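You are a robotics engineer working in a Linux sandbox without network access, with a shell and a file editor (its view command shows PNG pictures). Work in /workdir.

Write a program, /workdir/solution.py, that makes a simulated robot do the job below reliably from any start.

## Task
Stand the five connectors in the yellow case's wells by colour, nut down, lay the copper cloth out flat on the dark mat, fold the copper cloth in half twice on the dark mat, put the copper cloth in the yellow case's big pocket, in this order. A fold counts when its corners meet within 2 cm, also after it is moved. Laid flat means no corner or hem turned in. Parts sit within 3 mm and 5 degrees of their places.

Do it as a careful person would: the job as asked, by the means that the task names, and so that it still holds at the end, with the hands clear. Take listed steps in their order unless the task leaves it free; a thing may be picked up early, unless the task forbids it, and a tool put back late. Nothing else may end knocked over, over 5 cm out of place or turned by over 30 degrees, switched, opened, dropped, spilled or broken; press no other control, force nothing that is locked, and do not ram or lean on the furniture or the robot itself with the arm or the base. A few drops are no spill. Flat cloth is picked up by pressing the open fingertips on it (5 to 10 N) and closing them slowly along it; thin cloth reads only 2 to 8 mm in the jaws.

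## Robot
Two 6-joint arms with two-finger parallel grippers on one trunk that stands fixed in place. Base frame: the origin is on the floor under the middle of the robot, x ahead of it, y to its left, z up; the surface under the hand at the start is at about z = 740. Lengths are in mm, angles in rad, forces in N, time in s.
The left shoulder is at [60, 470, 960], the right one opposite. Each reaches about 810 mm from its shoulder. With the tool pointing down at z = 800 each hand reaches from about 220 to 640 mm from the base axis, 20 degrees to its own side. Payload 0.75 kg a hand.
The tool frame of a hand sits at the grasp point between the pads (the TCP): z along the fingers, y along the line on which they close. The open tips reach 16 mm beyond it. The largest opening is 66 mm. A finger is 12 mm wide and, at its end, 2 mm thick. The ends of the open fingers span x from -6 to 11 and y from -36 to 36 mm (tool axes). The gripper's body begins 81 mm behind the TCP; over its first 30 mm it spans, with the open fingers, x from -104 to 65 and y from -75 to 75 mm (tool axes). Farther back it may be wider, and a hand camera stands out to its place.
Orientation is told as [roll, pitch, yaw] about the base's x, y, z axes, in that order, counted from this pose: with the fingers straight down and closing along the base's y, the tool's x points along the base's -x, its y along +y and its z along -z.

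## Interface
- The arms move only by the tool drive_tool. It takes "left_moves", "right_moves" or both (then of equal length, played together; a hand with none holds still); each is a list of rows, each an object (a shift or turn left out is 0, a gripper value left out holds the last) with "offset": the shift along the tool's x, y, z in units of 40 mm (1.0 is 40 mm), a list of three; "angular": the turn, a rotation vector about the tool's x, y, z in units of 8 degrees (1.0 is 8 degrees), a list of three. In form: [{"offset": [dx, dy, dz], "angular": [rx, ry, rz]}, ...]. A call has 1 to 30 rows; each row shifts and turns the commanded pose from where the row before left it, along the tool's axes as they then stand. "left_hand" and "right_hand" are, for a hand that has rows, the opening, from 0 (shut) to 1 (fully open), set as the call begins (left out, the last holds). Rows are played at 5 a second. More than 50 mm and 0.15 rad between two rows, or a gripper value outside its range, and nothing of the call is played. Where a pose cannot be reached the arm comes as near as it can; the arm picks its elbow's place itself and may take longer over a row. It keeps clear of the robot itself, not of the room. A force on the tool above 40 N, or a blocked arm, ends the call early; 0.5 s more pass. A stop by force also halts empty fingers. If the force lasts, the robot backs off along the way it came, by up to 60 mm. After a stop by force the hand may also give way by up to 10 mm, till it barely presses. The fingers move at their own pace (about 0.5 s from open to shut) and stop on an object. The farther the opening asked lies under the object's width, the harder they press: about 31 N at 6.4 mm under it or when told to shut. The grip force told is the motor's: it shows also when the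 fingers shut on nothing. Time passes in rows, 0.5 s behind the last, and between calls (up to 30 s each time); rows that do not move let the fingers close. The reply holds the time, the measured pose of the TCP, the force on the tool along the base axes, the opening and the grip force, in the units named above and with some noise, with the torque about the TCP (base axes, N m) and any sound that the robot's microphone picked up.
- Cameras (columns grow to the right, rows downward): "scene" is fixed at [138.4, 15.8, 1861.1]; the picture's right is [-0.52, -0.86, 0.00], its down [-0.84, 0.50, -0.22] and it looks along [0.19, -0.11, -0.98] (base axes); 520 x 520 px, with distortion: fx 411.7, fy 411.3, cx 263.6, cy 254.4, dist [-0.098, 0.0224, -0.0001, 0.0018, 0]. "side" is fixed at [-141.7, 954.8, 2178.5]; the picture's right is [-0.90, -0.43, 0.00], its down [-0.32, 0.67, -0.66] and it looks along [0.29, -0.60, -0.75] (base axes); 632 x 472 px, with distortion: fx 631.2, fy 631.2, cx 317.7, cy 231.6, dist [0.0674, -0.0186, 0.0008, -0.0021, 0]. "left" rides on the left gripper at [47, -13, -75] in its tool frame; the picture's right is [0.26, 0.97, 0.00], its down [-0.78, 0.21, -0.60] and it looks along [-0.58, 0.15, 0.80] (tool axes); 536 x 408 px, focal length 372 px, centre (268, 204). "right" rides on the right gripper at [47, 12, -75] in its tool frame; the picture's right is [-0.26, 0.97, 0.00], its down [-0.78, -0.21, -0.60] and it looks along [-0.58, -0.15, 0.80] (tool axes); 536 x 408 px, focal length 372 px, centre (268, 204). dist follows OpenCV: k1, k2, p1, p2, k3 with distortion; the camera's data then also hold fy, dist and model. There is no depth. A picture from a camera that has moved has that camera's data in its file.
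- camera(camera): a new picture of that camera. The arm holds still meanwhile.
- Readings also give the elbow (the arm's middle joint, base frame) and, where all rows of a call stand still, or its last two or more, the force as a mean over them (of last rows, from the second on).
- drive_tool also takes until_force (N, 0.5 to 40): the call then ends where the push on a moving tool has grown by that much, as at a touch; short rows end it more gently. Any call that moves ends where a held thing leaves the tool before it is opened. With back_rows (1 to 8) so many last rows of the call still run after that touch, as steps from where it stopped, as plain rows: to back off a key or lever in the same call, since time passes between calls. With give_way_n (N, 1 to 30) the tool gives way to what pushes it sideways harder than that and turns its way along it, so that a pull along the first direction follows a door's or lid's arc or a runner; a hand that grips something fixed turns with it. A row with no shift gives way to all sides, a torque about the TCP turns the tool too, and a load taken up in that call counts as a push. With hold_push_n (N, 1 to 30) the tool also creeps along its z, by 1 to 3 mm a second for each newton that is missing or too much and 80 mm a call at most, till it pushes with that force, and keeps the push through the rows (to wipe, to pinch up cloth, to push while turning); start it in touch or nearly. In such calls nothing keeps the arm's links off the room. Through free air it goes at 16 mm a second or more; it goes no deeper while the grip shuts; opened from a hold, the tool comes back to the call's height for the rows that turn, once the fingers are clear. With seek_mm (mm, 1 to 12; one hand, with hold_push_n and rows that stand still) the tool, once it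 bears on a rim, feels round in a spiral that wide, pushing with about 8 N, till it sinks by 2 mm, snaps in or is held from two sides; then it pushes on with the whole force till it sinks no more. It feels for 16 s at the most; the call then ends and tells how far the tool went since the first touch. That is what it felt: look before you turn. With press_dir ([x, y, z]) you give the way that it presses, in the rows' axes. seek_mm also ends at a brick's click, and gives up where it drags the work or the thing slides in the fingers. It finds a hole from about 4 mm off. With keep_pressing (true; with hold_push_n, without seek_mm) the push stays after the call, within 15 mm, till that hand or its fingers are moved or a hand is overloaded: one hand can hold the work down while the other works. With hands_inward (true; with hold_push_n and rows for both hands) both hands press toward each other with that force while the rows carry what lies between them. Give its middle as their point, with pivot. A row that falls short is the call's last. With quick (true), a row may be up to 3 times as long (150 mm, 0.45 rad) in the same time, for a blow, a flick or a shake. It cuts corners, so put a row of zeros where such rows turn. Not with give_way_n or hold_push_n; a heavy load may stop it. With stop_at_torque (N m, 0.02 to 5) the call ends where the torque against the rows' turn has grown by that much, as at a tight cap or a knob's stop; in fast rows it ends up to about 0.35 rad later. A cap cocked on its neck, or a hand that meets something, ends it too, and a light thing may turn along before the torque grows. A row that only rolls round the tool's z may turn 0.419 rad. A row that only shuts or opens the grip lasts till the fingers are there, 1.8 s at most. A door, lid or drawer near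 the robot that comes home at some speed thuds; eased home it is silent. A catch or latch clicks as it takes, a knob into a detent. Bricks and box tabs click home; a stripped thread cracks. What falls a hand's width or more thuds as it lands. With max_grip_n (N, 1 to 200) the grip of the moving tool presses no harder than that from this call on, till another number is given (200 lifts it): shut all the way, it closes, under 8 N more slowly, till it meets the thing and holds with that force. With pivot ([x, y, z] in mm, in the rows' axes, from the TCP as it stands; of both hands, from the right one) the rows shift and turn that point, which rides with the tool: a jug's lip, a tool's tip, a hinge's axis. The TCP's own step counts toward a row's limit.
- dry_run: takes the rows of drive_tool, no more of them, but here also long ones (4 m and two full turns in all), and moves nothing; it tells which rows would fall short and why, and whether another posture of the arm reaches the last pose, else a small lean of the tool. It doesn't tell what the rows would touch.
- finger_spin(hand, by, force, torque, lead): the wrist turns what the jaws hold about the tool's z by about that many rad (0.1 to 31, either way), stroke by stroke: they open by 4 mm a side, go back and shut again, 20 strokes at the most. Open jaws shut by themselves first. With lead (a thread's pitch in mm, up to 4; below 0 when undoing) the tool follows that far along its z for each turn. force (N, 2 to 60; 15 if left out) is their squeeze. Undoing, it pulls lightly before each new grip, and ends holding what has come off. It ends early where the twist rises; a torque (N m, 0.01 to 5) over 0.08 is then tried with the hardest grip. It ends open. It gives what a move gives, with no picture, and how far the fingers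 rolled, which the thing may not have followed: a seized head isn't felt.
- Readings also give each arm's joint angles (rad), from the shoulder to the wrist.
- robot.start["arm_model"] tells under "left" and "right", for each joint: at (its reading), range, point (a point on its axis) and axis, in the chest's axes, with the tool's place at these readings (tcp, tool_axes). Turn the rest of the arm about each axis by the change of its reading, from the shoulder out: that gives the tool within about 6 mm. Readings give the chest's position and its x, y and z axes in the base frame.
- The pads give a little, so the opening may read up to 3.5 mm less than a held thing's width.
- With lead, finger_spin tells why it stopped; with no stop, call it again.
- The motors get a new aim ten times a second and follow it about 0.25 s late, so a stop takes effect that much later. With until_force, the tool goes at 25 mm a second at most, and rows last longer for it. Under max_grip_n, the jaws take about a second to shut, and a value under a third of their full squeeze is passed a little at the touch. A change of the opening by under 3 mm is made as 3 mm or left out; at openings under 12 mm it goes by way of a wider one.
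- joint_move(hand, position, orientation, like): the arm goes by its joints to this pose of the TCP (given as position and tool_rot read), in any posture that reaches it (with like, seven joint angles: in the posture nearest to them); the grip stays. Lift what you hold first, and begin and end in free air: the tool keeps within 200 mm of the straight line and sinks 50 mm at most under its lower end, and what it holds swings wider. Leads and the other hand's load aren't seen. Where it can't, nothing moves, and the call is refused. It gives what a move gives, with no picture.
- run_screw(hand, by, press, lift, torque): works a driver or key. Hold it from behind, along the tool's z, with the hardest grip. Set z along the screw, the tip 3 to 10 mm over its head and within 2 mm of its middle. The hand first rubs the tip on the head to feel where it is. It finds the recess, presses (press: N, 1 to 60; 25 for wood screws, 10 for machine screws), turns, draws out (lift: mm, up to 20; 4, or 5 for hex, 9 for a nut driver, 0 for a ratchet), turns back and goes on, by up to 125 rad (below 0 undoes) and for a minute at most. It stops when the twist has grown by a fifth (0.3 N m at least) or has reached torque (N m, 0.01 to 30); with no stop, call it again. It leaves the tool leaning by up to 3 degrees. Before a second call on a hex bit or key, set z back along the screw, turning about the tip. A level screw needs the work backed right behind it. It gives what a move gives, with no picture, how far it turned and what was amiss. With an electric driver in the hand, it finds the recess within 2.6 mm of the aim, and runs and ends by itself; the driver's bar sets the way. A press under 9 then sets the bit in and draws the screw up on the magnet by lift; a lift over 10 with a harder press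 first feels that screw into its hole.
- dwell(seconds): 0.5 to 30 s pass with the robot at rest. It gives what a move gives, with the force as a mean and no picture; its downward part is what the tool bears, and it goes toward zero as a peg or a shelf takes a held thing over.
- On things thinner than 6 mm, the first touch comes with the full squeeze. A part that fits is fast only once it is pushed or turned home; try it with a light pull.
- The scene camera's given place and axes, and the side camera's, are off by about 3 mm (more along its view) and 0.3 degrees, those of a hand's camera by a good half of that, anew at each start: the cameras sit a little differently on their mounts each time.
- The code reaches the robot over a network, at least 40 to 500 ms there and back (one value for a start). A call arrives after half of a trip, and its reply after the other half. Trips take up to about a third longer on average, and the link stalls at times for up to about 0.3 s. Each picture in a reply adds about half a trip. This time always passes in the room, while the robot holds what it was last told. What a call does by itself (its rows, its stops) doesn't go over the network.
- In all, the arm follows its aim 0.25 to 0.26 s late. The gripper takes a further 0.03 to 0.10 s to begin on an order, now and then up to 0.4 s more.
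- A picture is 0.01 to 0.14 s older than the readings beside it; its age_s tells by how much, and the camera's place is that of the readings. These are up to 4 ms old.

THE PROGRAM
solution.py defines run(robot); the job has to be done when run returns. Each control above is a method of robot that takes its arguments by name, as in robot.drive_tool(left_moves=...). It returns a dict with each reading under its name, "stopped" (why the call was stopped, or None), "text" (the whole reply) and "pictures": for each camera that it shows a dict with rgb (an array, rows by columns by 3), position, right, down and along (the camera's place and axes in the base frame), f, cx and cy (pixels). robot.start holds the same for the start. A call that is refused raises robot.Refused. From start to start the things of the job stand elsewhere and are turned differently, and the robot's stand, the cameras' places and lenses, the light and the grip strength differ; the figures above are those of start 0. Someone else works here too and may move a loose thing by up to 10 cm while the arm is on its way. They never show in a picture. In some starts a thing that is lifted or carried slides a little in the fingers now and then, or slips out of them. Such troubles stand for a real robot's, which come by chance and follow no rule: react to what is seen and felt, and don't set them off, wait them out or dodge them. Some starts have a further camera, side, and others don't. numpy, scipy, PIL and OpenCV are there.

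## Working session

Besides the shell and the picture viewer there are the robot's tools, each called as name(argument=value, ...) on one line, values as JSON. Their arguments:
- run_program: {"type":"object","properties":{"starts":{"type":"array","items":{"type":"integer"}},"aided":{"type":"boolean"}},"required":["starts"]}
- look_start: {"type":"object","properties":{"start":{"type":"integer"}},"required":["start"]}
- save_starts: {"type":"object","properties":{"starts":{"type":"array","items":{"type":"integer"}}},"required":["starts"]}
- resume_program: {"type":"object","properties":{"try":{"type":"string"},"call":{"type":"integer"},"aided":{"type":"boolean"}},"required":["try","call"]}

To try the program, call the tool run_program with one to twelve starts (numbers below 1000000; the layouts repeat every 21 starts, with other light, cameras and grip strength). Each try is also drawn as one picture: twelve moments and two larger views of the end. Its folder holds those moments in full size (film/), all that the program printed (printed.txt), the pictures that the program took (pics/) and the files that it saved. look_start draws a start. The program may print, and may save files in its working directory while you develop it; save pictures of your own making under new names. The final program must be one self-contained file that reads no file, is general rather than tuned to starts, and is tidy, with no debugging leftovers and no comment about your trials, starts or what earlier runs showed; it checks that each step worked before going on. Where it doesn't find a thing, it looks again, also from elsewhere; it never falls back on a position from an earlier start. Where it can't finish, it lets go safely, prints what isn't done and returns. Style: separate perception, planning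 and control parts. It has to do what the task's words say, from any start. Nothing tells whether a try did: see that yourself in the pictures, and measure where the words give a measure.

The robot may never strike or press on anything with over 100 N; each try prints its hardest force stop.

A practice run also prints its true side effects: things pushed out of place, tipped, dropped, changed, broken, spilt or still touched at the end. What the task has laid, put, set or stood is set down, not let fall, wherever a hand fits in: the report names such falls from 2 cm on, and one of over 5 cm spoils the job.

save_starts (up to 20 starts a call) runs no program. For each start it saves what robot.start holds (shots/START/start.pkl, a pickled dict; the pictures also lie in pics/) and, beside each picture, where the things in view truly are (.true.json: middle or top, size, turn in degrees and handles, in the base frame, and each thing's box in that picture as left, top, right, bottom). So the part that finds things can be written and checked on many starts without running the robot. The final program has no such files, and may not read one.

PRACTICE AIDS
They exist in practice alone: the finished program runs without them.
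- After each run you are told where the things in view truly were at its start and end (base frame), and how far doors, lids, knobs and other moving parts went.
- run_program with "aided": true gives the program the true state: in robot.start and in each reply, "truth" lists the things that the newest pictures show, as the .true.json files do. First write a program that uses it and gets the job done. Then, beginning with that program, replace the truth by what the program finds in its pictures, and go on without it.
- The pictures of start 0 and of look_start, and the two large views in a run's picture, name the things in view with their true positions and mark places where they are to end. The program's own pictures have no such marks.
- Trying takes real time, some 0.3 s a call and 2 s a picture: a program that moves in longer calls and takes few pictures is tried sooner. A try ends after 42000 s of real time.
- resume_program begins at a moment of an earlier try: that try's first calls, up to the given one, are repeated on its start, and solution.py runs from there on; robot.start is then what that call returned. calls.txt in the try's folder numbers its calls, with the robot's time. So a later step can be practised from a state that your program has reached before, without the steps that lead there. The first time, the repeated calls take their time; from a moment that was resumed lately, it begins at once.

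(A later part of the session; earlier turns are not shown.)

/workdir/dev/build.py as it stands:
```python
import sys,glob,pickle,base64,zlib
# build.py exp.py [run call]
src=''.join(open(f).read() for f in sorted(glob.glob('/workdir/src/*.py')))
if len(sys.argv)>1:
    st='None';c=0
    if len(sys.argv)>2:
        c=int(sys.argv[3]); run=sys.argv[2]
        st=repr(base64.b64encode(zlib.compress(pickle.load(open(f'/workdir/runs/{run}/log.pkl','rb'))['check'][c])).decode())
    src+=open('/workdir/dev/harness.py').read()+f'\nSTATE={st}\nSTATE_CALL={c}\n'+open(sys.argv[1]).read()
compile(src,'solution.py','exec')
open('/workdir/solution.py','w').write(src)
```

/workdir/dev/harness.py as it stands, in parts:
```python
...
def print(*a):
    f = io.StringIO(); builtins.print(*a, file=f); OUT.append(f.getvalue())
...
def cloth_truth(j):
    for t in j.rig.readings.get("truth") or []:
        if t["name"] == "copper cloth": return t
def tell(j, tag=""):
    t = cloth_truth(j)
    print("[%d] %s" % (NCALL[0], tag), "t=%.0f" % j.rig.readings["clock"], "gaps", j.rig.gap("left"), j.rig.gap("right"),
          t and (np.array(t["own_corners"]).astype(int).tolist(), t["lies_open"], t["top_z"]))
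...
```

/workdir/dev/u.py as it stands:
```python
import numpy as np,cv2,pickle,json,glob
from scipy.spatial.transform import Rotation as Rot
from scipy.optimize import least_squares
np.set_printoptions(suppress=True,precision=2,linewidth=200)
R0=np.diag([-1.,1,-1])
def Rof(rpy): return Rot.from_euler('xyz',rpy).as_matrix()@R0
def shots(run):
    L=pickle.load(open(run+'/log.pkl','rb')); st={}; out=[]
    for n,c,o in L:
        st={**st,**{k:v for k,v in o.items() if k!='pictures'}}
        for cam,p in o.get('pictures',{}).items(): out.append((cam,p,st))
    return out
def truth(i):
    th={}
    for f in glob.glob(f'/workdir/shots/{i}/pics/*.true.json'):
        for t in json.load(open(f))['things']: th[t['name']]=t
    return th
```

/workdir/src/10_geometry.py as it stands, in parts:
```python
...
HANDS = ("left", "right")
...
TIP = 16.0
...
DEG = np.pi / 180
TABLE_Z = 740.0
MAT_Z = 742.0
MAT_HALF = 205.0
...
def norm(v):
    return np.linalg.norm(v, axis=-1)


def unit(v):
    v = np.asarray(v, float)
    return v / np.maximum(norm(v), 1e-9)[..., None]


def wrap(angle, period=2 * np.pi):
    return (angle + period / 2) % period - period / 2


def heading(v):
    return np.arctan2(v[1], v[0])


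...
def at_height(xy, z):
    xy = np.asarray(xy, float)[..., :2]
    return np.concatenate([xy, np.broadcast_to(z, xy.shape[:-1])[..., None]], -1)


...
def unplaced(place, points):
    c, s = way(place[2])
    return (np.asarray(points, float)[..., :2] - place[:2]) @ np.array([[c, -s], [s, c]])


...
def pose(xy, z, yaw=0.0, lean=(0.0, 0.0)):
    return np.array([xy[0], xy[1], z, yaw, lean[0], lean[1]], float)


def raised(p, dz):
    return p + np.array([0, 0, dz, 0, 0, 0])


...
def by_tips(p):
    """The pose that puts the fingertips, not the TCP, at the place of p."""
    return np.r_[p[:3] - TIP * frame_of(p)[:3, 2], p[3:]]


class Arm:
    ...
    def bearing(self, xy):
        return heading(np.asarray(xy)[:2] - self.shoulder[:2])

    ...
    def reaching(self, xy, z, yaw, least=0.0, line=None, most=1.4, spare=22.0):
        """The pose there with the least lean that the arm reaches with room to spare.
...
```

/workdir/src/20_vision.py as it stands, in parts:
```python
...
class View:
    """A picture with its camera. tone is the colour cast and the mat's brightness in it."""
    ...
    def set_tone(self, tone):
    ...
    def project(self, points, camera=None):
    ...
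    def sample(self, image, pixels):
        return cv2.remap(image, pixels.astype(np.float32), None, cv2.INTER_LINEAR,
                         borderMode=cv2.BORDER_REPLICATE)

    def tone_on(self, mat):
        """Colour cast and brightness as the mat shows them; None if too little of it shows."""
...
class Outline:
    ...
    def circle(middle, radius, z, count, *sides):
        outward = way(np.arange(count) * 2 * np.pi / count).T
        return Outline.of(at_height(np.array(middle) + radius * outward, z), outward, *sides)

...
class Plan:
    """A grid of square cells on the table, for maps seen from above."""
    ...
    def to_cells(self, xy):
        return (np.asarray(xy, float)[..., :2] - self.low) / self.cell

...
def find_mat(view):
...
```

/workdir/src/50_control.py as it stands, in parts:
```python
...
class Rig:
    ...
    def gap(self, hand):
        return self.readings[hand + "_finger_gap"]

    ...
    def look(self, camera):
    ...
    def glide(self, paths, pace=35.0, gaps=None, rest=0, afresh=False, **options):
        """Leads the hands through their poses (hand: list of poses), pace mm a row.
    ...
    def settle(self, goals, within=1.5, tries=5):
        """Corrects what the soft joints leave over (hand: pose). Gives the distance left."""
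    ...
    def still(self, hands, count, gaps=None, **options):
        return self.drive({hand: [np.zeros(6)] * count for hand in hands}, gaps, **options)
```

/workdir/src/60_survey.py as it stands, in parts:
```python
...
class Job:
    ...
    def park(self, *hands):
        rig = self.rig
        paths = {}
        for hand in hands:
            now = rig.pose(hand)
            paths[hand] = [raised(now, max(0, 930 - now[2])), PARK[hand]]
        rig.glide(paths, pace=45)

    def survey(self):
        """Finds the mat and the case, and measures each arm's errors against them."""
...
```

View /workdir/pics/a.png

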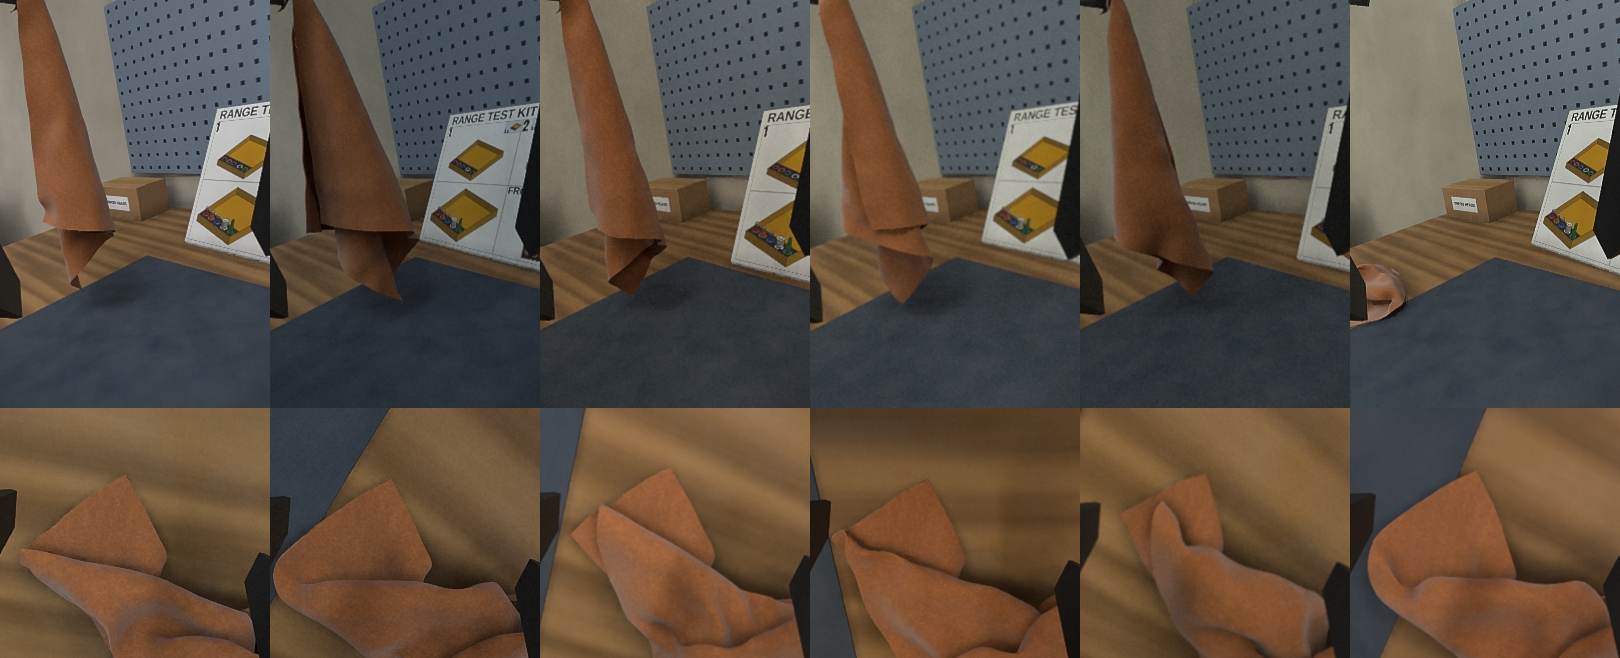

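```bash
cd /workdir/dev; cat > lib.py <<'E'
import glob,json,pickle,time,sys,os
exec(''.join(open(f).read() for f in sorted(glob.glob('/workdir/src/*.py'))))
from u import truth
np.set_printoptions(suppress=True,precision=2,linewidth=200)
def views(run,only=None):
    run='/workdir/runs/'+run; V=pickle.load(open(run+'/log.pkl','rb'))['views']
    fs=[f for f in sorted(glob.glob(run+'/pics/*.png'),key=lambda f:int(os.path.basename(f).split('_')[0])) if not os.path.basename(f).startswith('000')][-len(V):]
    out=[]
    for f,d in zip(fs,V):
        assert d['camera'] in f,(f,d['camera'])
        if only and not only(d): continue
        p=json.load(open(f[:-4]+'.json')); p['rgb']=cv2.imread(f)[:,:,::-1]; v=View(p,d['tone']); v.frame=d['frame']; v.tool=d['tool']; v.joints=d['joints']; v.gap=d['gap']; v.info=d; v.file=f; v.call=d['call']; v.camera=d['camera']; out.append(v)
    return out
def state(run,call):
    return pickle.loads(pickle.load(open('/workdir/runs/'+run+'/log.pkl','rb'))['check'][call])
def sheet(ims,cols,name='a'):
    ims=[i if i.ndim==3 else np.dstack([i]*3) for i in ims]; ims=[np.clip(i,0,255).astype(np.uint8) for i in ims]
    H=max(i.shape[0] for i in ims)+2;W=max(i.shape[1] for i in ims)+2
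    ims=[np.pad(i,((0,H-i.shape[0]),(0,W-i.shape[1]),(0,0))) for i in ims]
    while len(ims)%cols: ims.append(np.zeros((H,W,3),np.uint8))
    cv2.imwrite(f'/workdir/pics/{name}.png',np.vstack([np.hstack(ims[i:i+cols]) for i in range(0,len(ims),cols)])[:,:,::-1])
def txt(im,s,xy=(3,13)):
    im=np.ascontiguousarray(np.clip(im,0,255).astype(np.uint8)); cv2.putText(im,str(s),xy,0,.45,(255,255,0),1); return im
def ortho(v,plan,z=742):
    return v.sample(v.rgb,v.project(at_height(plan.xy,z)))
def up(im): return np.ascontiguousarray(np.swapaxes(im,0,1)[::-1,::-1])
E
cat > t7.py <<'E'
from lib import *
ims=[]
def feat(v): return (v.chroma[...,0]-.45*v.chroma[...,1])
for i in (3,7,16,12):
    s=pickle.load(open(f'../shots/{i}/start.pkl','rb')); v=View(s['pictures']['scene']); v.set_tone(v.tone_on(find_mat(v)))
    pl=Plan((250,80),(620,480),1.5); px=v.project(at_height(pl.xy,742))
    ims+=[v.sample(v.rgb,px)*1.5,v.sample(feat(v),px)*800]
for r in('007_start2','007_start7'):
    v=[x for x in views(r,lambda d:d['camera']=='left')][-2]; ims+=[v.rgb[:267,140:387]*1.3,feat(v)[:267,140:387]*800]
    print(np.percentile(feat(v)[:50,300:],[1,10,50,90,99]))
sheet(ims,6)
E
python3 t7.py
```

```text
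[0.06 0.08 0.09 0.11 0.13]
[0.07 0.08 0.09 0.1  0.12]
```

View /workdir/pics/a.png

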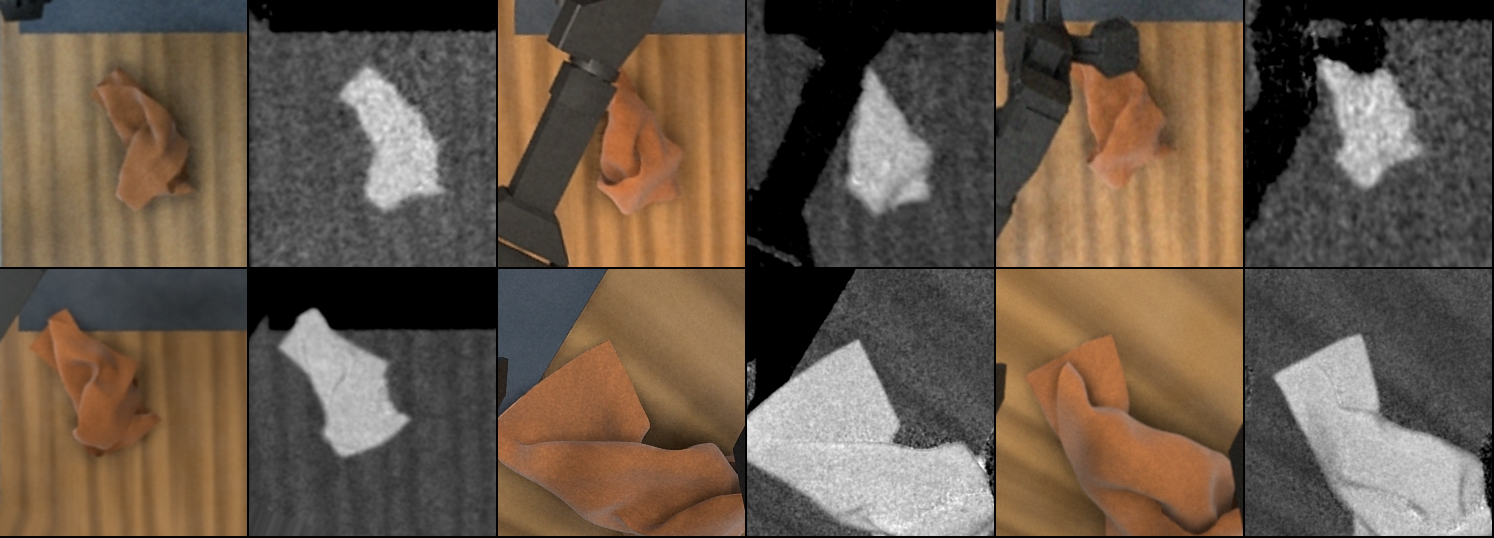

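```bash
cd /workdir/dev; cat > common.py <<'E'
TABLE=Plan((150,-450),(760,600),1.5)
def mask_of(v):
    f=v.chroma[...,0]-.45*v.chroma[...,1]
    m=(v.sample(f,v.project(at_height(TABLE.xy,743)))>.16).astype(np.uint8)
    m=cv2.morphologyEx(m,cv2.MORPH_OPEN,np.ones((3,3)))
    n,lab,st,_=cv2.connectedComponentsWithStats(m); return lab==1+st[1:,4].argmax()
def bis(m,c):
    p=TABLE.xy[m]; p=p[norm(p-c)<35]; return unit(p.mean(0)-c)
def surface(job,xy): return MAT_Z if (np.abs(unplaced(job.mat,xy))<MAT_HALF).all() else TABLE_Z
def pinch(job,hand,xy,yaw=None,gap=28,push=7,pic=True,b=None):
    rig=job.rig; A=rig.arms[hand]
    if yaw is None: yaw=A.bearing(xy)
    g=A.reaching(xy,surface(job,xy)+TIP,yaw,line=yaw); g[2]-=TIP; g=by_tips(g)
    now=rig.pose(hand)
    rig.glide({hand:[(now+raised(g,300))/2,raised(g,70),raised(g,14)]},gaps={hand:gap},pace=45)
    rig.settle({hand:raised(g,10)},2,2)
    for k in range(2):
        rig.still([hand],6,hold_push_n=push)
        if pic: rig.look(hand)
        rig.still([hand],8,gaps={hand:0},hold_push_n=push,max_grip_n=25)
        print('pinch',hand,'rel %.0f'%(wrap(yaw-heading(b),np.pi)/DEG if b is not None else 0),'lean %.0f'%(norm(g[4:])/DEG),(rig.pose(hand)-g)[:3],'gap',rig.gap(hand),rig.readings[hand+'_grip_force'])
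        if rig.gap(hand)>1: break
        rig.glide({hand:[raised(g,12)]}); rig.still([hand],2,gaps={hand:gap+12})
    if pic: rig.look(hand)
    return g
def corners(job): return np.array(cloth_truth(job)['own_corners'])[:,:2]
def letgo(job,hands):
    rig=job.rig; rig.still(hands,2,gaps={h:24 for h in hands})
    rig.glide({h:[raised(rig.pose(h),60)] for h in hands},pace=20); rig.still(hands,1,gaps={h:66 for h in hands})
def survey_cloth(job,tag):
    rig=job.rig; m=job.mat[:2]
    rig.glide({'left':[raised(rig.pose('left'),80),rig.arms['left'].reaching(m+(-130,190),1060,-40*DEG)],'right':[raised(rig.pose('right'),80),rig.arms['right'].reaching(m+(-130,-190),1060,40*DEG)]},pace=45,rest=1)
    rig.look('left'); rig.look('right'); job.park(*HANDS); v=rig.look('scene'); tell(job,tag); return mask_of(v)
def lay2(job,gL,gR,width,hang,near,yc):
    rig=job.rig; g={'left':gL,'right':gR}; rot=wrap(np.pi/2-heading(gL[:2]-gR[:2]))
    far=near+hang+40
    def st(x,z,w=width): return {h:rig.arms[h].reaching((x,yc+s*w/2),z,np.clip(g[h][3]+rot,rig.arms[h].bearing((x,yc))-1.6,rig.arms[h].bearing((x,yc))+1.6)) for h,s in(('left',1),('right',-1))}
    S=[{h:raised(g[h],60) for h in HANDS},st(near+hang*.6,742+hang*.7),st(far,742+hang+55)]
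    rig.glide({h:[s[h] for s in S] for h in HANDS},pace=22,rest=4); rig.look('scene'); tell(job,'hung')
    S=[st(far-60,742+hang-25),st(near+40,742+60),st(near,742+TIP+6)]
    rig.glide({h:[s[h] for s in S] for h in HANDS},pace=20,rest=1)
    letgo(job,HANDS)
E
cat common.py > e4.py; cat >> e4.py <<'E'
def experiment(job):
    rig=job.rig; L=rig.arms['left']; R=rig.arms['right']
    job.survey(); m=job.mat[:2]
    M=mask_of(rig.look('scene')); c=corners(job)[2]; d=bis(M,c)
    rig.glide({'left':[pose(c-d*20,900,heading(d))]}); rig.look('left')
    g=pinch(job,'left',c+20*d,heading(d),b=d); y=-60*DEG; x=m[0]-50
    rig.glide({'left':[raised(g,80),L.reaching((x,m[1]+280),1000,y,.3),L.reaching((x,m[1]+330),1200,y,.7)]},pace=30,rest=3)
    rig.glide({'left':[L.reaching((x,m[1]+250),1100,y,.6),L.reaching((x,m[1]-20),820,y,.4),L.reaching((x,m[1]-90),766,y,.4)]},pace=25,rest=1)
    letgo(job,['left']); M=survey_cloth(job,'S1'); C=corners(job)
    a,c=C[2],C[0]; da,dc=bis(M,a),bis(M,c)
    gR=pinch(job,'right',a+20*da,b=da); gL=pinch(job,'left',c+20*dc,b=dc)
    lay2(job,gL,gR,385,225,m[0]-130,m[1]+30); M=survey_cloth(job,'S2'); C=corners(job)
    k=1 if C[1][0]>C[3][0] else 3; b=C[k]; db=bis(M,b)
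    if norm(b-R.shoulder[:2])<norm(b-L.shoulder[:2]): l,r=C[0],b
    else: l,r=b,C[2]
    dl,dr=bis(M,l),bis(M,r)
    gR=pinch(job,'right',r+20*dr,b=dr); gL=pinch(job,'left',l+20*dl,b=dl)
    lay2(job,gL,gR,272,300,m[0]-165,m[1]); M=survey_cloth(job,'S3')
E
python3 build.py e4.py
```

```text
(no output)
```

run_program(starts=[1,2,4,5,6,7], aided=true)

```text
start 1: the program ran to its end; ended at 207 s after 103 calls; force stops 0; side effects: none; picture: runs/008_start1/film.png
truly, at the start (base frame, mm): red attenuator middle [255.0, -479.0, 768.0], turned -88.0 degrees; orange attenuator middle [253.0, -360.0, 768.0], turned -36.0 degrees; blue attenuator middle [227.0, -282.0, 768.0], turned -95.0 degrees; white finned load middle [350.0, -569.0, 769.0], turned 108.0 degrees; green stub aerial middle [292.0, -560.0, 780.0], turned -145.0 degrees; copper cloth middle [443.0, 336.0, 757.0], its own corners [[533.0, 379.0, 741.0], [437.0, 352.0, 741.0], [334.0, 273.0, 741.0], [510.0, 322.0, 741.0]], 21% lying open; dark mat top [430.0, -30.0, 742.0], turned -90.0 degrees; yellow case's big pocket top [465.0, -375.0, 744.0], turned -90.0 degrees; yellow case middle [435.0, -375.0, 757.0], turned -90.0 degrees
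truly, at the end (base frame, mm): red attenuator middle [255.0, -479.0, 768.0], turned -88.0 degrees; orange attenuator middle [253.0, -360.0, 768.0], turned -36.0 degrees; blue attenuator middle [227.0, -282.0, 768.0], turned -95.0 degrees; white finned load middle [350.0, -569.0, 769.0], turned 108.0 degrees; green stub aerial middle [292.0, -560.0, 780.0], turned -145.0 degrees; copper cloth middle [394.0, -23.0, 745.0], its own corners [[538.0, 150.0, 743.0], [549.0, -171.0, 749.0], [278.0, -192.0, 744.0], [281.0, 118.0, 755.0]], 85% lying open; dark mat top [430.0, -30.0, 742.0], turned -90.0 degrees; yellow case's big pocket top [465.0, -375.0, 744.0], turned -90.0 degrees

start 2: the program ran to its end; ended at 212 s after 112 calls; force stops 0; side effects: none; picture: runs/008_start2/film.png
truly, at the start (base frame, mm): red attenuator middle [251.0, -373.0, 768.0], turned -73.0 degrees; orange attenuator middle [253.0, -451.0, 768.0], turned -97.0 degrees; blue attenuator middle [244.0, -270.0, 768.0], turned -95.0 degrees; white finned load middle [333.0, -562.0, 769.0], turned 32.0 degrees; green stub aerial middle [237.0, -318.0, 780.0], turned 74.0 degrees; copper cloth middle [402.0, 297.0, 759.0], its own corners [[458.0, 384.0, 741.0], [398.0, 311.0, 741.0], [334.0, 197.0, 741.0], [466.0, 361.0, 741.0]], 23% lying open; dark mat top [430.0, -30.0, 742.0], turned -90.0 degrees; yellow case's big pocket top [465.0, -375.0, 744.0], turned -90.0 degrees; yellow case middle [435.0, -375.0, 757.0], turned -90.0 degrees; leaflet middle [789.0, 22.0, 873.0], turned -94.0 degrees
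truly, at the end (base frame, mm): red attenuator middle [251.0, -373.0, 768.0], turned -73.0 degrees; orange attenuator middle [253.0, -451.0, 768.0], turned -97.0 degrees; blue attenuator middle [244.0, -270.0, 768.0], turned -95.0 degrees; white finned load middle [333.0, -562.0, 769.0], turned 32.0 degrees; green stub aerial middle [237.0, -318.0, 780.0], turned 74.0 degrees; copper cloth middle [401.0, -42.0, 746.0], its own corners [[262.0, 130.0, 756.0], [579.0, 90.0, 746.0], [526.0, -219.0, 743.0], [269.0, -153.0, 746.0]], 88% lying open; dark mat top [430.0, -30.0, 742.0], turned -90.0 degrees; yellow case's big pocket top [465.0, -375.0, 744.0], turned -90.0 degrees

start 4: the program ran to its end; ended at 225 s after 118 calls; force stops 0; side effects: none; picture: runs/008_start4/film.png
truly, at the start (base frame, mm): red attenuator middle [281.0, -480.0, 768.0], turned -136.0 degrees; orange attenuator middle [445.0, -532.0, 768.0], turned -56.0 degrees; blue attenuator middle [289.0, -280.0, 768.0], turned -80.0 degrees; white finned load middle [378.0, -529.0, 769.0], turned -111.0 degrees; green stub aerial middle [286.0, -369.0, 780.0], turned -108.0 degrees; copper cloth middle [451.0, 274.0, 759.0], its own corners [[503.0, 358.0, 750.0], [448.0, 287.0, 741.0], [364.0, 184.0, 741.0], [534.0, 336.0, 741.0]], 24% lying open; dark mat top [480.0, -30.0, 742.0], turned -90.0 degrees; yellow case's big pocket top [515.0, -375.0, 744.0], turned -90.0 degrees; yellow case middle [485.0, -375.0, 757.0], turned -90.0 degrees
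truly, at the end (base frame, mm): red attenuator middle [281.0, -480.0, 768.0], turned -136.0 degrees; orange attenuator middle [445.0, -532.0, 768.0], turned -56.0 degrees; blue attenuator middle [289.0, -280.0, 768.0], turned -80.0 degrees; white finned load middle [378.0, -529.0, 769.0], turned -111.0 degrees; green stub aerial middle [286.0, -369.0, 780.0], turned -108.0 degrees; copper cloth middle [500.0, -141.0, 757.0], its own corners [[553.0, -257.0, 741.0], [571.0, -12.0, 743.0], [516.0, -220.0, 746.0], [325.0, -181.0, 749.0]], 39% lying open; dark mat top [480.0, -30.0, 742.0], turned -90.0 degrees; yellow case's big pocket top [515.0, -375.0, 744.0], turned -90.0 degrees

start 5: the program ran to its end; ended at 197 s after 103 calls; force stops 0; side effects: none; picture: runs/008_start5/film.png
truly, at the start (base frame, mm): red attenuator middle [241.0, -361.0, 768.0], turned -16.0 degrees; orange attenuator middle [259.0, -409.0, 768.0], turned -100.0 degrees; blue attenuator middle [241.0, -274.0, 768.0], turned -85.0 degrees; white finned load middle [241.0, -494.0, 769.0], turned 85.0 degrees; green stub aerial middle [238.0, -315.0, 780.0], turned -85.0 degrees; copper cloth middle [439.0, 307.0, 761.0], its own corners [[519.0, 359.0, 741.0], [435.0, 323.0, 741.0], [351.0, 230.0, 741.0], [489.0, 298.0, 741.0]], 19% lying open; dark mat top [430.0, -30.0, 742.0], turned -90.0 degrees; yellow case's big pocket top [465.0, -375.0, 744.0], turned -90.0 degrees; yellow case middle [435.0, -375.0, 757.0], turned -90.0 degrees; leaflet middle [751.0, -135.0, 873.0], turned -89.0 degrees
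truly, at the end (base frame, mm): red attenuator middle [241.0, -361.0, 768.0], turned -16.0 degrees; orange attenuator middle [259.0, -409.0, 768.0], turned -100.0 degrees; blue attenuator middle [241.0, -274.0, 768.0], turned -85.0 degrees; white finned load middle [241.0, -494.0, 769.0], turned 85.0 degrees; green stub aerial middle [238.0, -315.0, 780.0], turned -85.0 degrees; copper cloth middle [324.0, 27.0, 749.0], its own corners [[357.0, 181.0, 743.0], [441.0, 62.0, 748.0], [257.0, -188.0, 757.0], [465.0, 39.0, 743.0]], 43% lying open; dark mat top [430.0, -30.0, 742.0], turned -90.0 degrees; yellow case's big pocket top [465.0, -375.0, 744.0], turned -90.0 degrees

start 6: the program ran to its end; ended at 204 s after 108 calls; force stops 0; side effects: none; picture: runs/008_start6/film.png
truly, at the start (base frame, mm): red attenuator middle [363.0, -630.0, 768.0], turned 31.0 degrees; orange attenuator middle [332.0, -526.0, 768.0], turned -166.0 degrees; blue attenuator middle [253.0, -270.0, 768.0], turned -111.0 degrees; white finned load middle [235.0, -417.0, 769.0], turned 37.0 degrees; green stub aerial middle [257.0, -331.0, 780.0], turned -91.0 degrees; copper cloth middle [365.0, 285.0, 761.0], its own corners [[471.0, 327.0, 760.0], [373.0, 290.0, 741.0], [246.0, 245.0, 741.0], [435.0, 310.0, 766.0]], 21% lying open; dark mat top [430.0, -30.0, 742.0], turned -90.0 degrees; yellow case's big pocket top [465.0, -375.0, 744.0], turned -90.0 degrees; yellow case middle [435.0, -375.0, 757.0], turned -90.0 degrees
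truly, at the end (base frame, mm): red attenuator middle [363.0, -630.0, 768.0], turned 31.0 degrees; orange attenuator middle [332.0, -526.0, 768.0], turned -166.0 degrees; blue attenuator middle [253.0, -270.0, 768.0], turned -111.0 degrees; white finned load middle [235.0, -417.0, 769.0], turned 37.0 degrees; green stub aerial middle [257.0, -331.0, 780.0], turned -91.0 degrees; copper cloth middle [358.0, -41.0, 747.0], its own corners [[271.0, 123.0, 751.0], [268.0, -185.0, 763.0], [467.0, -172.0, 743.0], [519.0, 102.0, 743.0]], 72% lying open; dark mat top [430.0, -30.0, 742.0], turned -90.0 degrees; yellow case's big pocket top [465.0, -375.0, 744.0], turned -90.0 degrees

start 7: the program ran to its end; ended at 95 s after 47 calls; force stops 0; side effects: shield cloth is still touched; picture: runs/008_start7/film.png
truly, at the start (base frame, mm): red attenuator middle [284.0, -481.0, 768.0], turned 99.0 degrees; orange attenuator middle [291.0, -554.0, 768.0], turned 72.0 degrees; blue attenuator middle [291.0, -317.0, 768.0], turned 33.0 degrees; white finned load middle [342.0, -613.0, 769.0], turned 69.0 degrees; green stub aerial middle [286.0, -374.0, 780.0], turned -111.0 degrees; copper cloth middle [446.0, 298.0, 762.0], its own corners [[521.0, 363.0, 744.0], [442.0, 302.0, 741.0], [377.0, 201.0, 741.0], [519.0, 336.0, 742.0]], 19% lying open; dark mat top [480.0, -80.0, 742.0], turned -90.0 degrees; yellow case's big pocket top [515.0, -425.0, 744.0], turned -90.0 degrees; yellow case middle [485.0, -425.0, 757.0], turned -90.0 degrees
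truly, at the end (base frame, mm): red attenuator middle [284.0, -481.0, 768.0], turned 99.0 degrees; orange attenuator middle [291.0, -554.0, 768.0], turned 72.0 degrees; blue attenuator middle [291.0, -317.0, 768.0], turned 33.0 degrees; white finned load middle [342.0, -613.0, 769.0], turned 69.0 degrees; green stub aerial middle [286.0, -374.0, 780.0], turned -111.0 degrees; copper cloth middle [456.0, 231.0, 964.0], its own corners [[446.0, 264.0, 756.0], [428.0, 210.0, 887.0], [428.0, 259.0, 1166.0], [390.0, 213.0, 905.0]], 10% lying open; dark mat top [480.0, -80.0, 742.0], turned -90.0 degrees; yellow case's big pocket top [515.0, -425.0, 744.0], turned -90.0 degrees
EXCEPTION
```

```bash
cd /workdir; for r in runs/008*; do echo $r; grep -vE "^(left|right) [0-9]" $r/log.txt | cut -c1-200; done; cd dev; cat > t8.py <<'E'
from lib import *
ims=[]; pl=Plan((200,-330),(700,400),2.4)
for r in sorted(glob.glob('/workdir/runs/'+sys.argv[1]+'*')):
    r=os.path.basename(r); V=views(r,lambda d:d['camera']=='scene' and d['poses']['left'][1]>600 and d['poses']['right'][1]<-600)[1:]
    row=[]
    for v in V[:int(sys.argv[2])]:
        im=np.clip(ortho(v,pl)*1.5,0,255).astype(np.uint8)
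        t=[t for t in v.info['truth'] or [] if 'cloth' in t['name']]
        for c in (t[0]['own_corners'] if t else []): cv2.circle(im,tuple(np.rint(pl.to_cells(c)).astype(int)),3,(0,255,0),1)
        row.append(txt(up(im),r[4:]+' '+str(v.call)))
    ims+=row+[np.zeros((5,5,3))]*(int(sys.argv[2])-len(row))
sheet(ims,int(sys.argv[2]))
E
python3 t8.py 008 4
```

```text
runs/008_start1
pinch left rel 0 lean 0 [0.26 0.6  2.74] gap 2.2 33.1
[56] S1 t=113 gaps 66.0 66.0 ([[401, 274, 749], [375, 100, 777], [367, -133, 769], [378, 141, 743]], 0.33, 779.0)
pinch right rel 22 lean 0 [ 4.29 -2.81 -0.95] gap 9.4 21.6
pinch left rel 42 lean 0 [ 2.73 -5.2   3.51] gap 1.6 32.7
[70] hung t=140 gaps 1.6 9.0 ([[545, 208, 996], [544, -20, 777], [542, -201, 1013], [566, 19, 790]], 0.21, 1013.0)
[79] S2 t=155 gaps 66.0 65.6 ([[293, 197, 755], [510, -16, 751], [284, -203, 743], [512, 17, 749]], 0.43, 776.0)
pinch right rel 13 lean 0 [-0.91  2.83  0.87] gap 2.8 23.9
pinch left rel -60 lean 16 [ 3.41 -8.6   6.61] gap 1.6 32.8
[94] hung t=185 gaps 1.6 2.4 ([[606, 132, 777], [650, -172, 790], [611, -189, 1078], [614, 104, 1085]], 0.21, 1085.0)
[103] S3 t=207 gaps 66.0 66.0 ([[538, 150, 743], [549, -171, 749], [278, -192, 744], [281, 118, 755]], 0.85, 766.0)
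runs/008_start2
pinch left rel 0 lean 0 [1.01 0.54 3.17] gap 2.0 33.4
[56] S1 t=109 gaps 65.8 66.1 ([[371, 276, 741], [342, 120, 766], [387, -100, 748], [383, 111, 743]], 0.33, 788.0)
pinch right rel 26 lean 0 [4.17 0.49 1.77] gap 2.0 29.0
pinch left rel 62 lean 0 [-0.41 -2.25  3.13] gap 0.0 4.1
pinch left rel 62 lean 0 [ 0.97 -0.02  2.94] gap 0.9 32.9
[78] hung t=150 gaps 39.7 2.0 ([[423, -33, 743], [552, -205, 777], [560, -236, 958], [621, -203, 758]], 0.18, 1009.0)
[87] S2 t=165 gaps 66.1 65.8 ([[423, -34, 745], [513, -193, 743], [299, -257, 746], [568, -193, 745]], 0.32, 776.0)
pinch right rel 62 lean 0 [3.85 5.78 2.07] gap 1.4 33.5
pinch left rel -3 lean 18 [ 0.25 -4.95  5.71] gap 1.4 33.3
[103] hung t=195 gaps 0.9 1.4 ([[604, 115, 1079], [609, 93, 766], [546, -205, 788], [614, -157, 1051]], 0.16, 1079.0)
[112] S3 t=212 gaps 65.5 66.1 ([[262, 130, 756], [579, 90, 746], [526, -219, 743], [269, -153, 746]], 0.88, 772.0)
runs/008_start4
pinch left rel 0 lean 0 [ 0.52 -0.43  5.33] gap 2.0 32.8
[56] S1 t=110 gaps 66.0 66.0 ([[550, 261, 741], [428, 133, 777], [431, -133, 775], [419, 119, 743]], 0.38, 786.0)
pinch right rel -2 lean 0 [4.13 1.48 2.25] gap 2.0 27.3
pinch left rel 68 lean 0 [ 4.94 -4.67  4.59] gap 1.7 25.0
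[72] hung t=138 gaps 1.3 2.0 ([[608, 190, 987], [562, -12, 780], [606, -185, 1019], [596, -27, 771]], 0.21, 1019.0)
[81] S2 t=153 gaps 66.0 66.0 ([[341, 189, 780], [529, -7, 743], [327, -202, 759], [552, -19, 743]], 0.47, 780.0)
pinch right rel 51 lean 23 [6.98 9.84 5.11] gap 0.0 25.9
pinch right rel 51 lean 23 [1.47 4.45 5.1 ] gap 2.3 30.5
pinch left rel 12 lean 0 [-1.16 -6.72  6.67] gap 0.0 8.5
pinch left rel 12 lean 0 [ 0.74 -3.94  5.44] gap 0.0 5.2
[109] hung t=207 gaps 39.9 2.3 ([[733, -238, 803], [574, -18, 753], [625, -212, 774], [670, -162, 1069]], 0.2, 1081.0)
[118] S3 t=224 gaps 65.7 66.0 ([[553, -257, 741], [571, -12, 743], [516, -220, 746], [325, -181, 749]], 0.39, 787.0)
runs/008_start5
pinch left rel 0 lean 0 [0.63 0.32 2.8 ] gap 2.2 23.5
[56] S1 t=106 gaps 65.6 66.0 ([[409, 257, 742], [406, 136, 748], [378, -135, 773], [379, 88, 744]], 0.32, 795.0)
pinch right rel 11 lean 0 [4.42 0.82 0.65] gap 2.1 7.5
pinch left rel 54 lean 0 [ 3.11 -4.85  2.88] gap 1.6 2.7
  [69] stopped: stopped in row 4 (left hand): the held thing left the tool; the commanded pose is now the measured one
  [69] text: ['stopped in row 4 (left hand): the held thing left the tool; the commanded pose is now the measured one']
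[70] hung t=136 gaps 0.6 2.0 ([[406, 256, 742], [407, 137, 748], [384, -134, 808], [379, 88, 743]], 0.32, 808.0)
[79] S2 t=152 gaps 65.8 65.5 ([[430, 161, 745], [412, 8, 755], [280, -180, 766], [409, -14, 756]], 0.3, 792.0)
pinch right rel 47 lean 0 [0.01 4.47 1.23] gap 2.8 23.3
pinch left rel -21 lean 5 [ 0.15 -1.44  6.39] gap 9.7 23.1
[94] hung t=180 gaps 2.1 2.3 ([[604, 132, 924], [609, 16, 864], [589, -165, 1067], [611, -2, 860]], 0.13, 1091.0)
[103] S3 t=196 gaps 66.0 65.7 ([[357, 181, 743], [441, 62, 748], [257, -188, 757], [465, 39, 743]], 0.43, 778.0)
runs/008_start6
pinch left rel 0 lean 0 [-0.23  0.63  1.78] gap 2.3 29.0
[56] S1 t=108 gaps 65.9 65.9 ([[378, 246, 746], [371, 144, 773], [373, -138, 767], [405, 78, 743]], 0.34, 774.0)
pinch right rel 20 lean 0 [ 0.33 -0.82 -0.25] gap 1.7 28.8
pinch left rel 4 lean 0 [ 3.53 -2.59  3.45] gap 1.9 28.5
[71] hung t=134 gaps 1.9 1.7 ([[565, 198, 946], [549, -11, 787], [546, -203, 1020], [583, 37, 828]], 0.15, 1028.0)
[80] S2 t=148 gaps 65.9 65.5 ([[348, 218, 741], [505, -10, 747], [291, -205, 743], [489, 30, 762]], 0.52, 765.0)
pinch right rel 58 lean 14 [4.14 8.92 3.84] gap 2.5 28.5
pinch left rel 72 lean 0 [ 2.02 -2.74  2.24] gap 0.0 2.1
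pinch left rel 72 lean 0 [ 1.57 -2.77  2.75] gap 2.1 29.1
[99] hung t=187 gaps 1.7 2.1 ([[616, 119, 1073], [612, -181, 1064], [530, -190, 793], [576, 108, 788]], 0.17, 1087.0)
[108] S3 t=204 gaps 65.9 65.9 ([[271, 123, 751], [268, -185, 763], [467, -172, 743], [519, 102, 743]], 0.72, 773.0)
runs/008_start7
pinch left rel 0 lean 0 [ 0.33 -0.75  3.61] gap 2.0 32.6
le "solution.py", line 797, in run
    experiment(job)
  File "solution.py", line 856, in experiment
    rig.glide({'left':[L.reaching((x,m[1]+250),1100,y,.6),L.reaching((x,m[1]-20),820,y,.4),L.reaching((x,m[1]-90),766,y,.4)]},pace=25,rest=1)
  File "solution.py", line 665, in glide
    count = max(max(norm(b[:3] - a[:3]) / pace, norm(b[3:] - a[3:]) / min(0.125, pace / 150))
                for a, b in leg)
  File "solution.py", line 665, in <genexpr>
    count = max(max(norm(b[:3] - a[:3]) / pace, norm(b[3:] - a[3:]) / min(0.125, pace / 150))
TypeError: 'NoneType' object is not subscriptable
```

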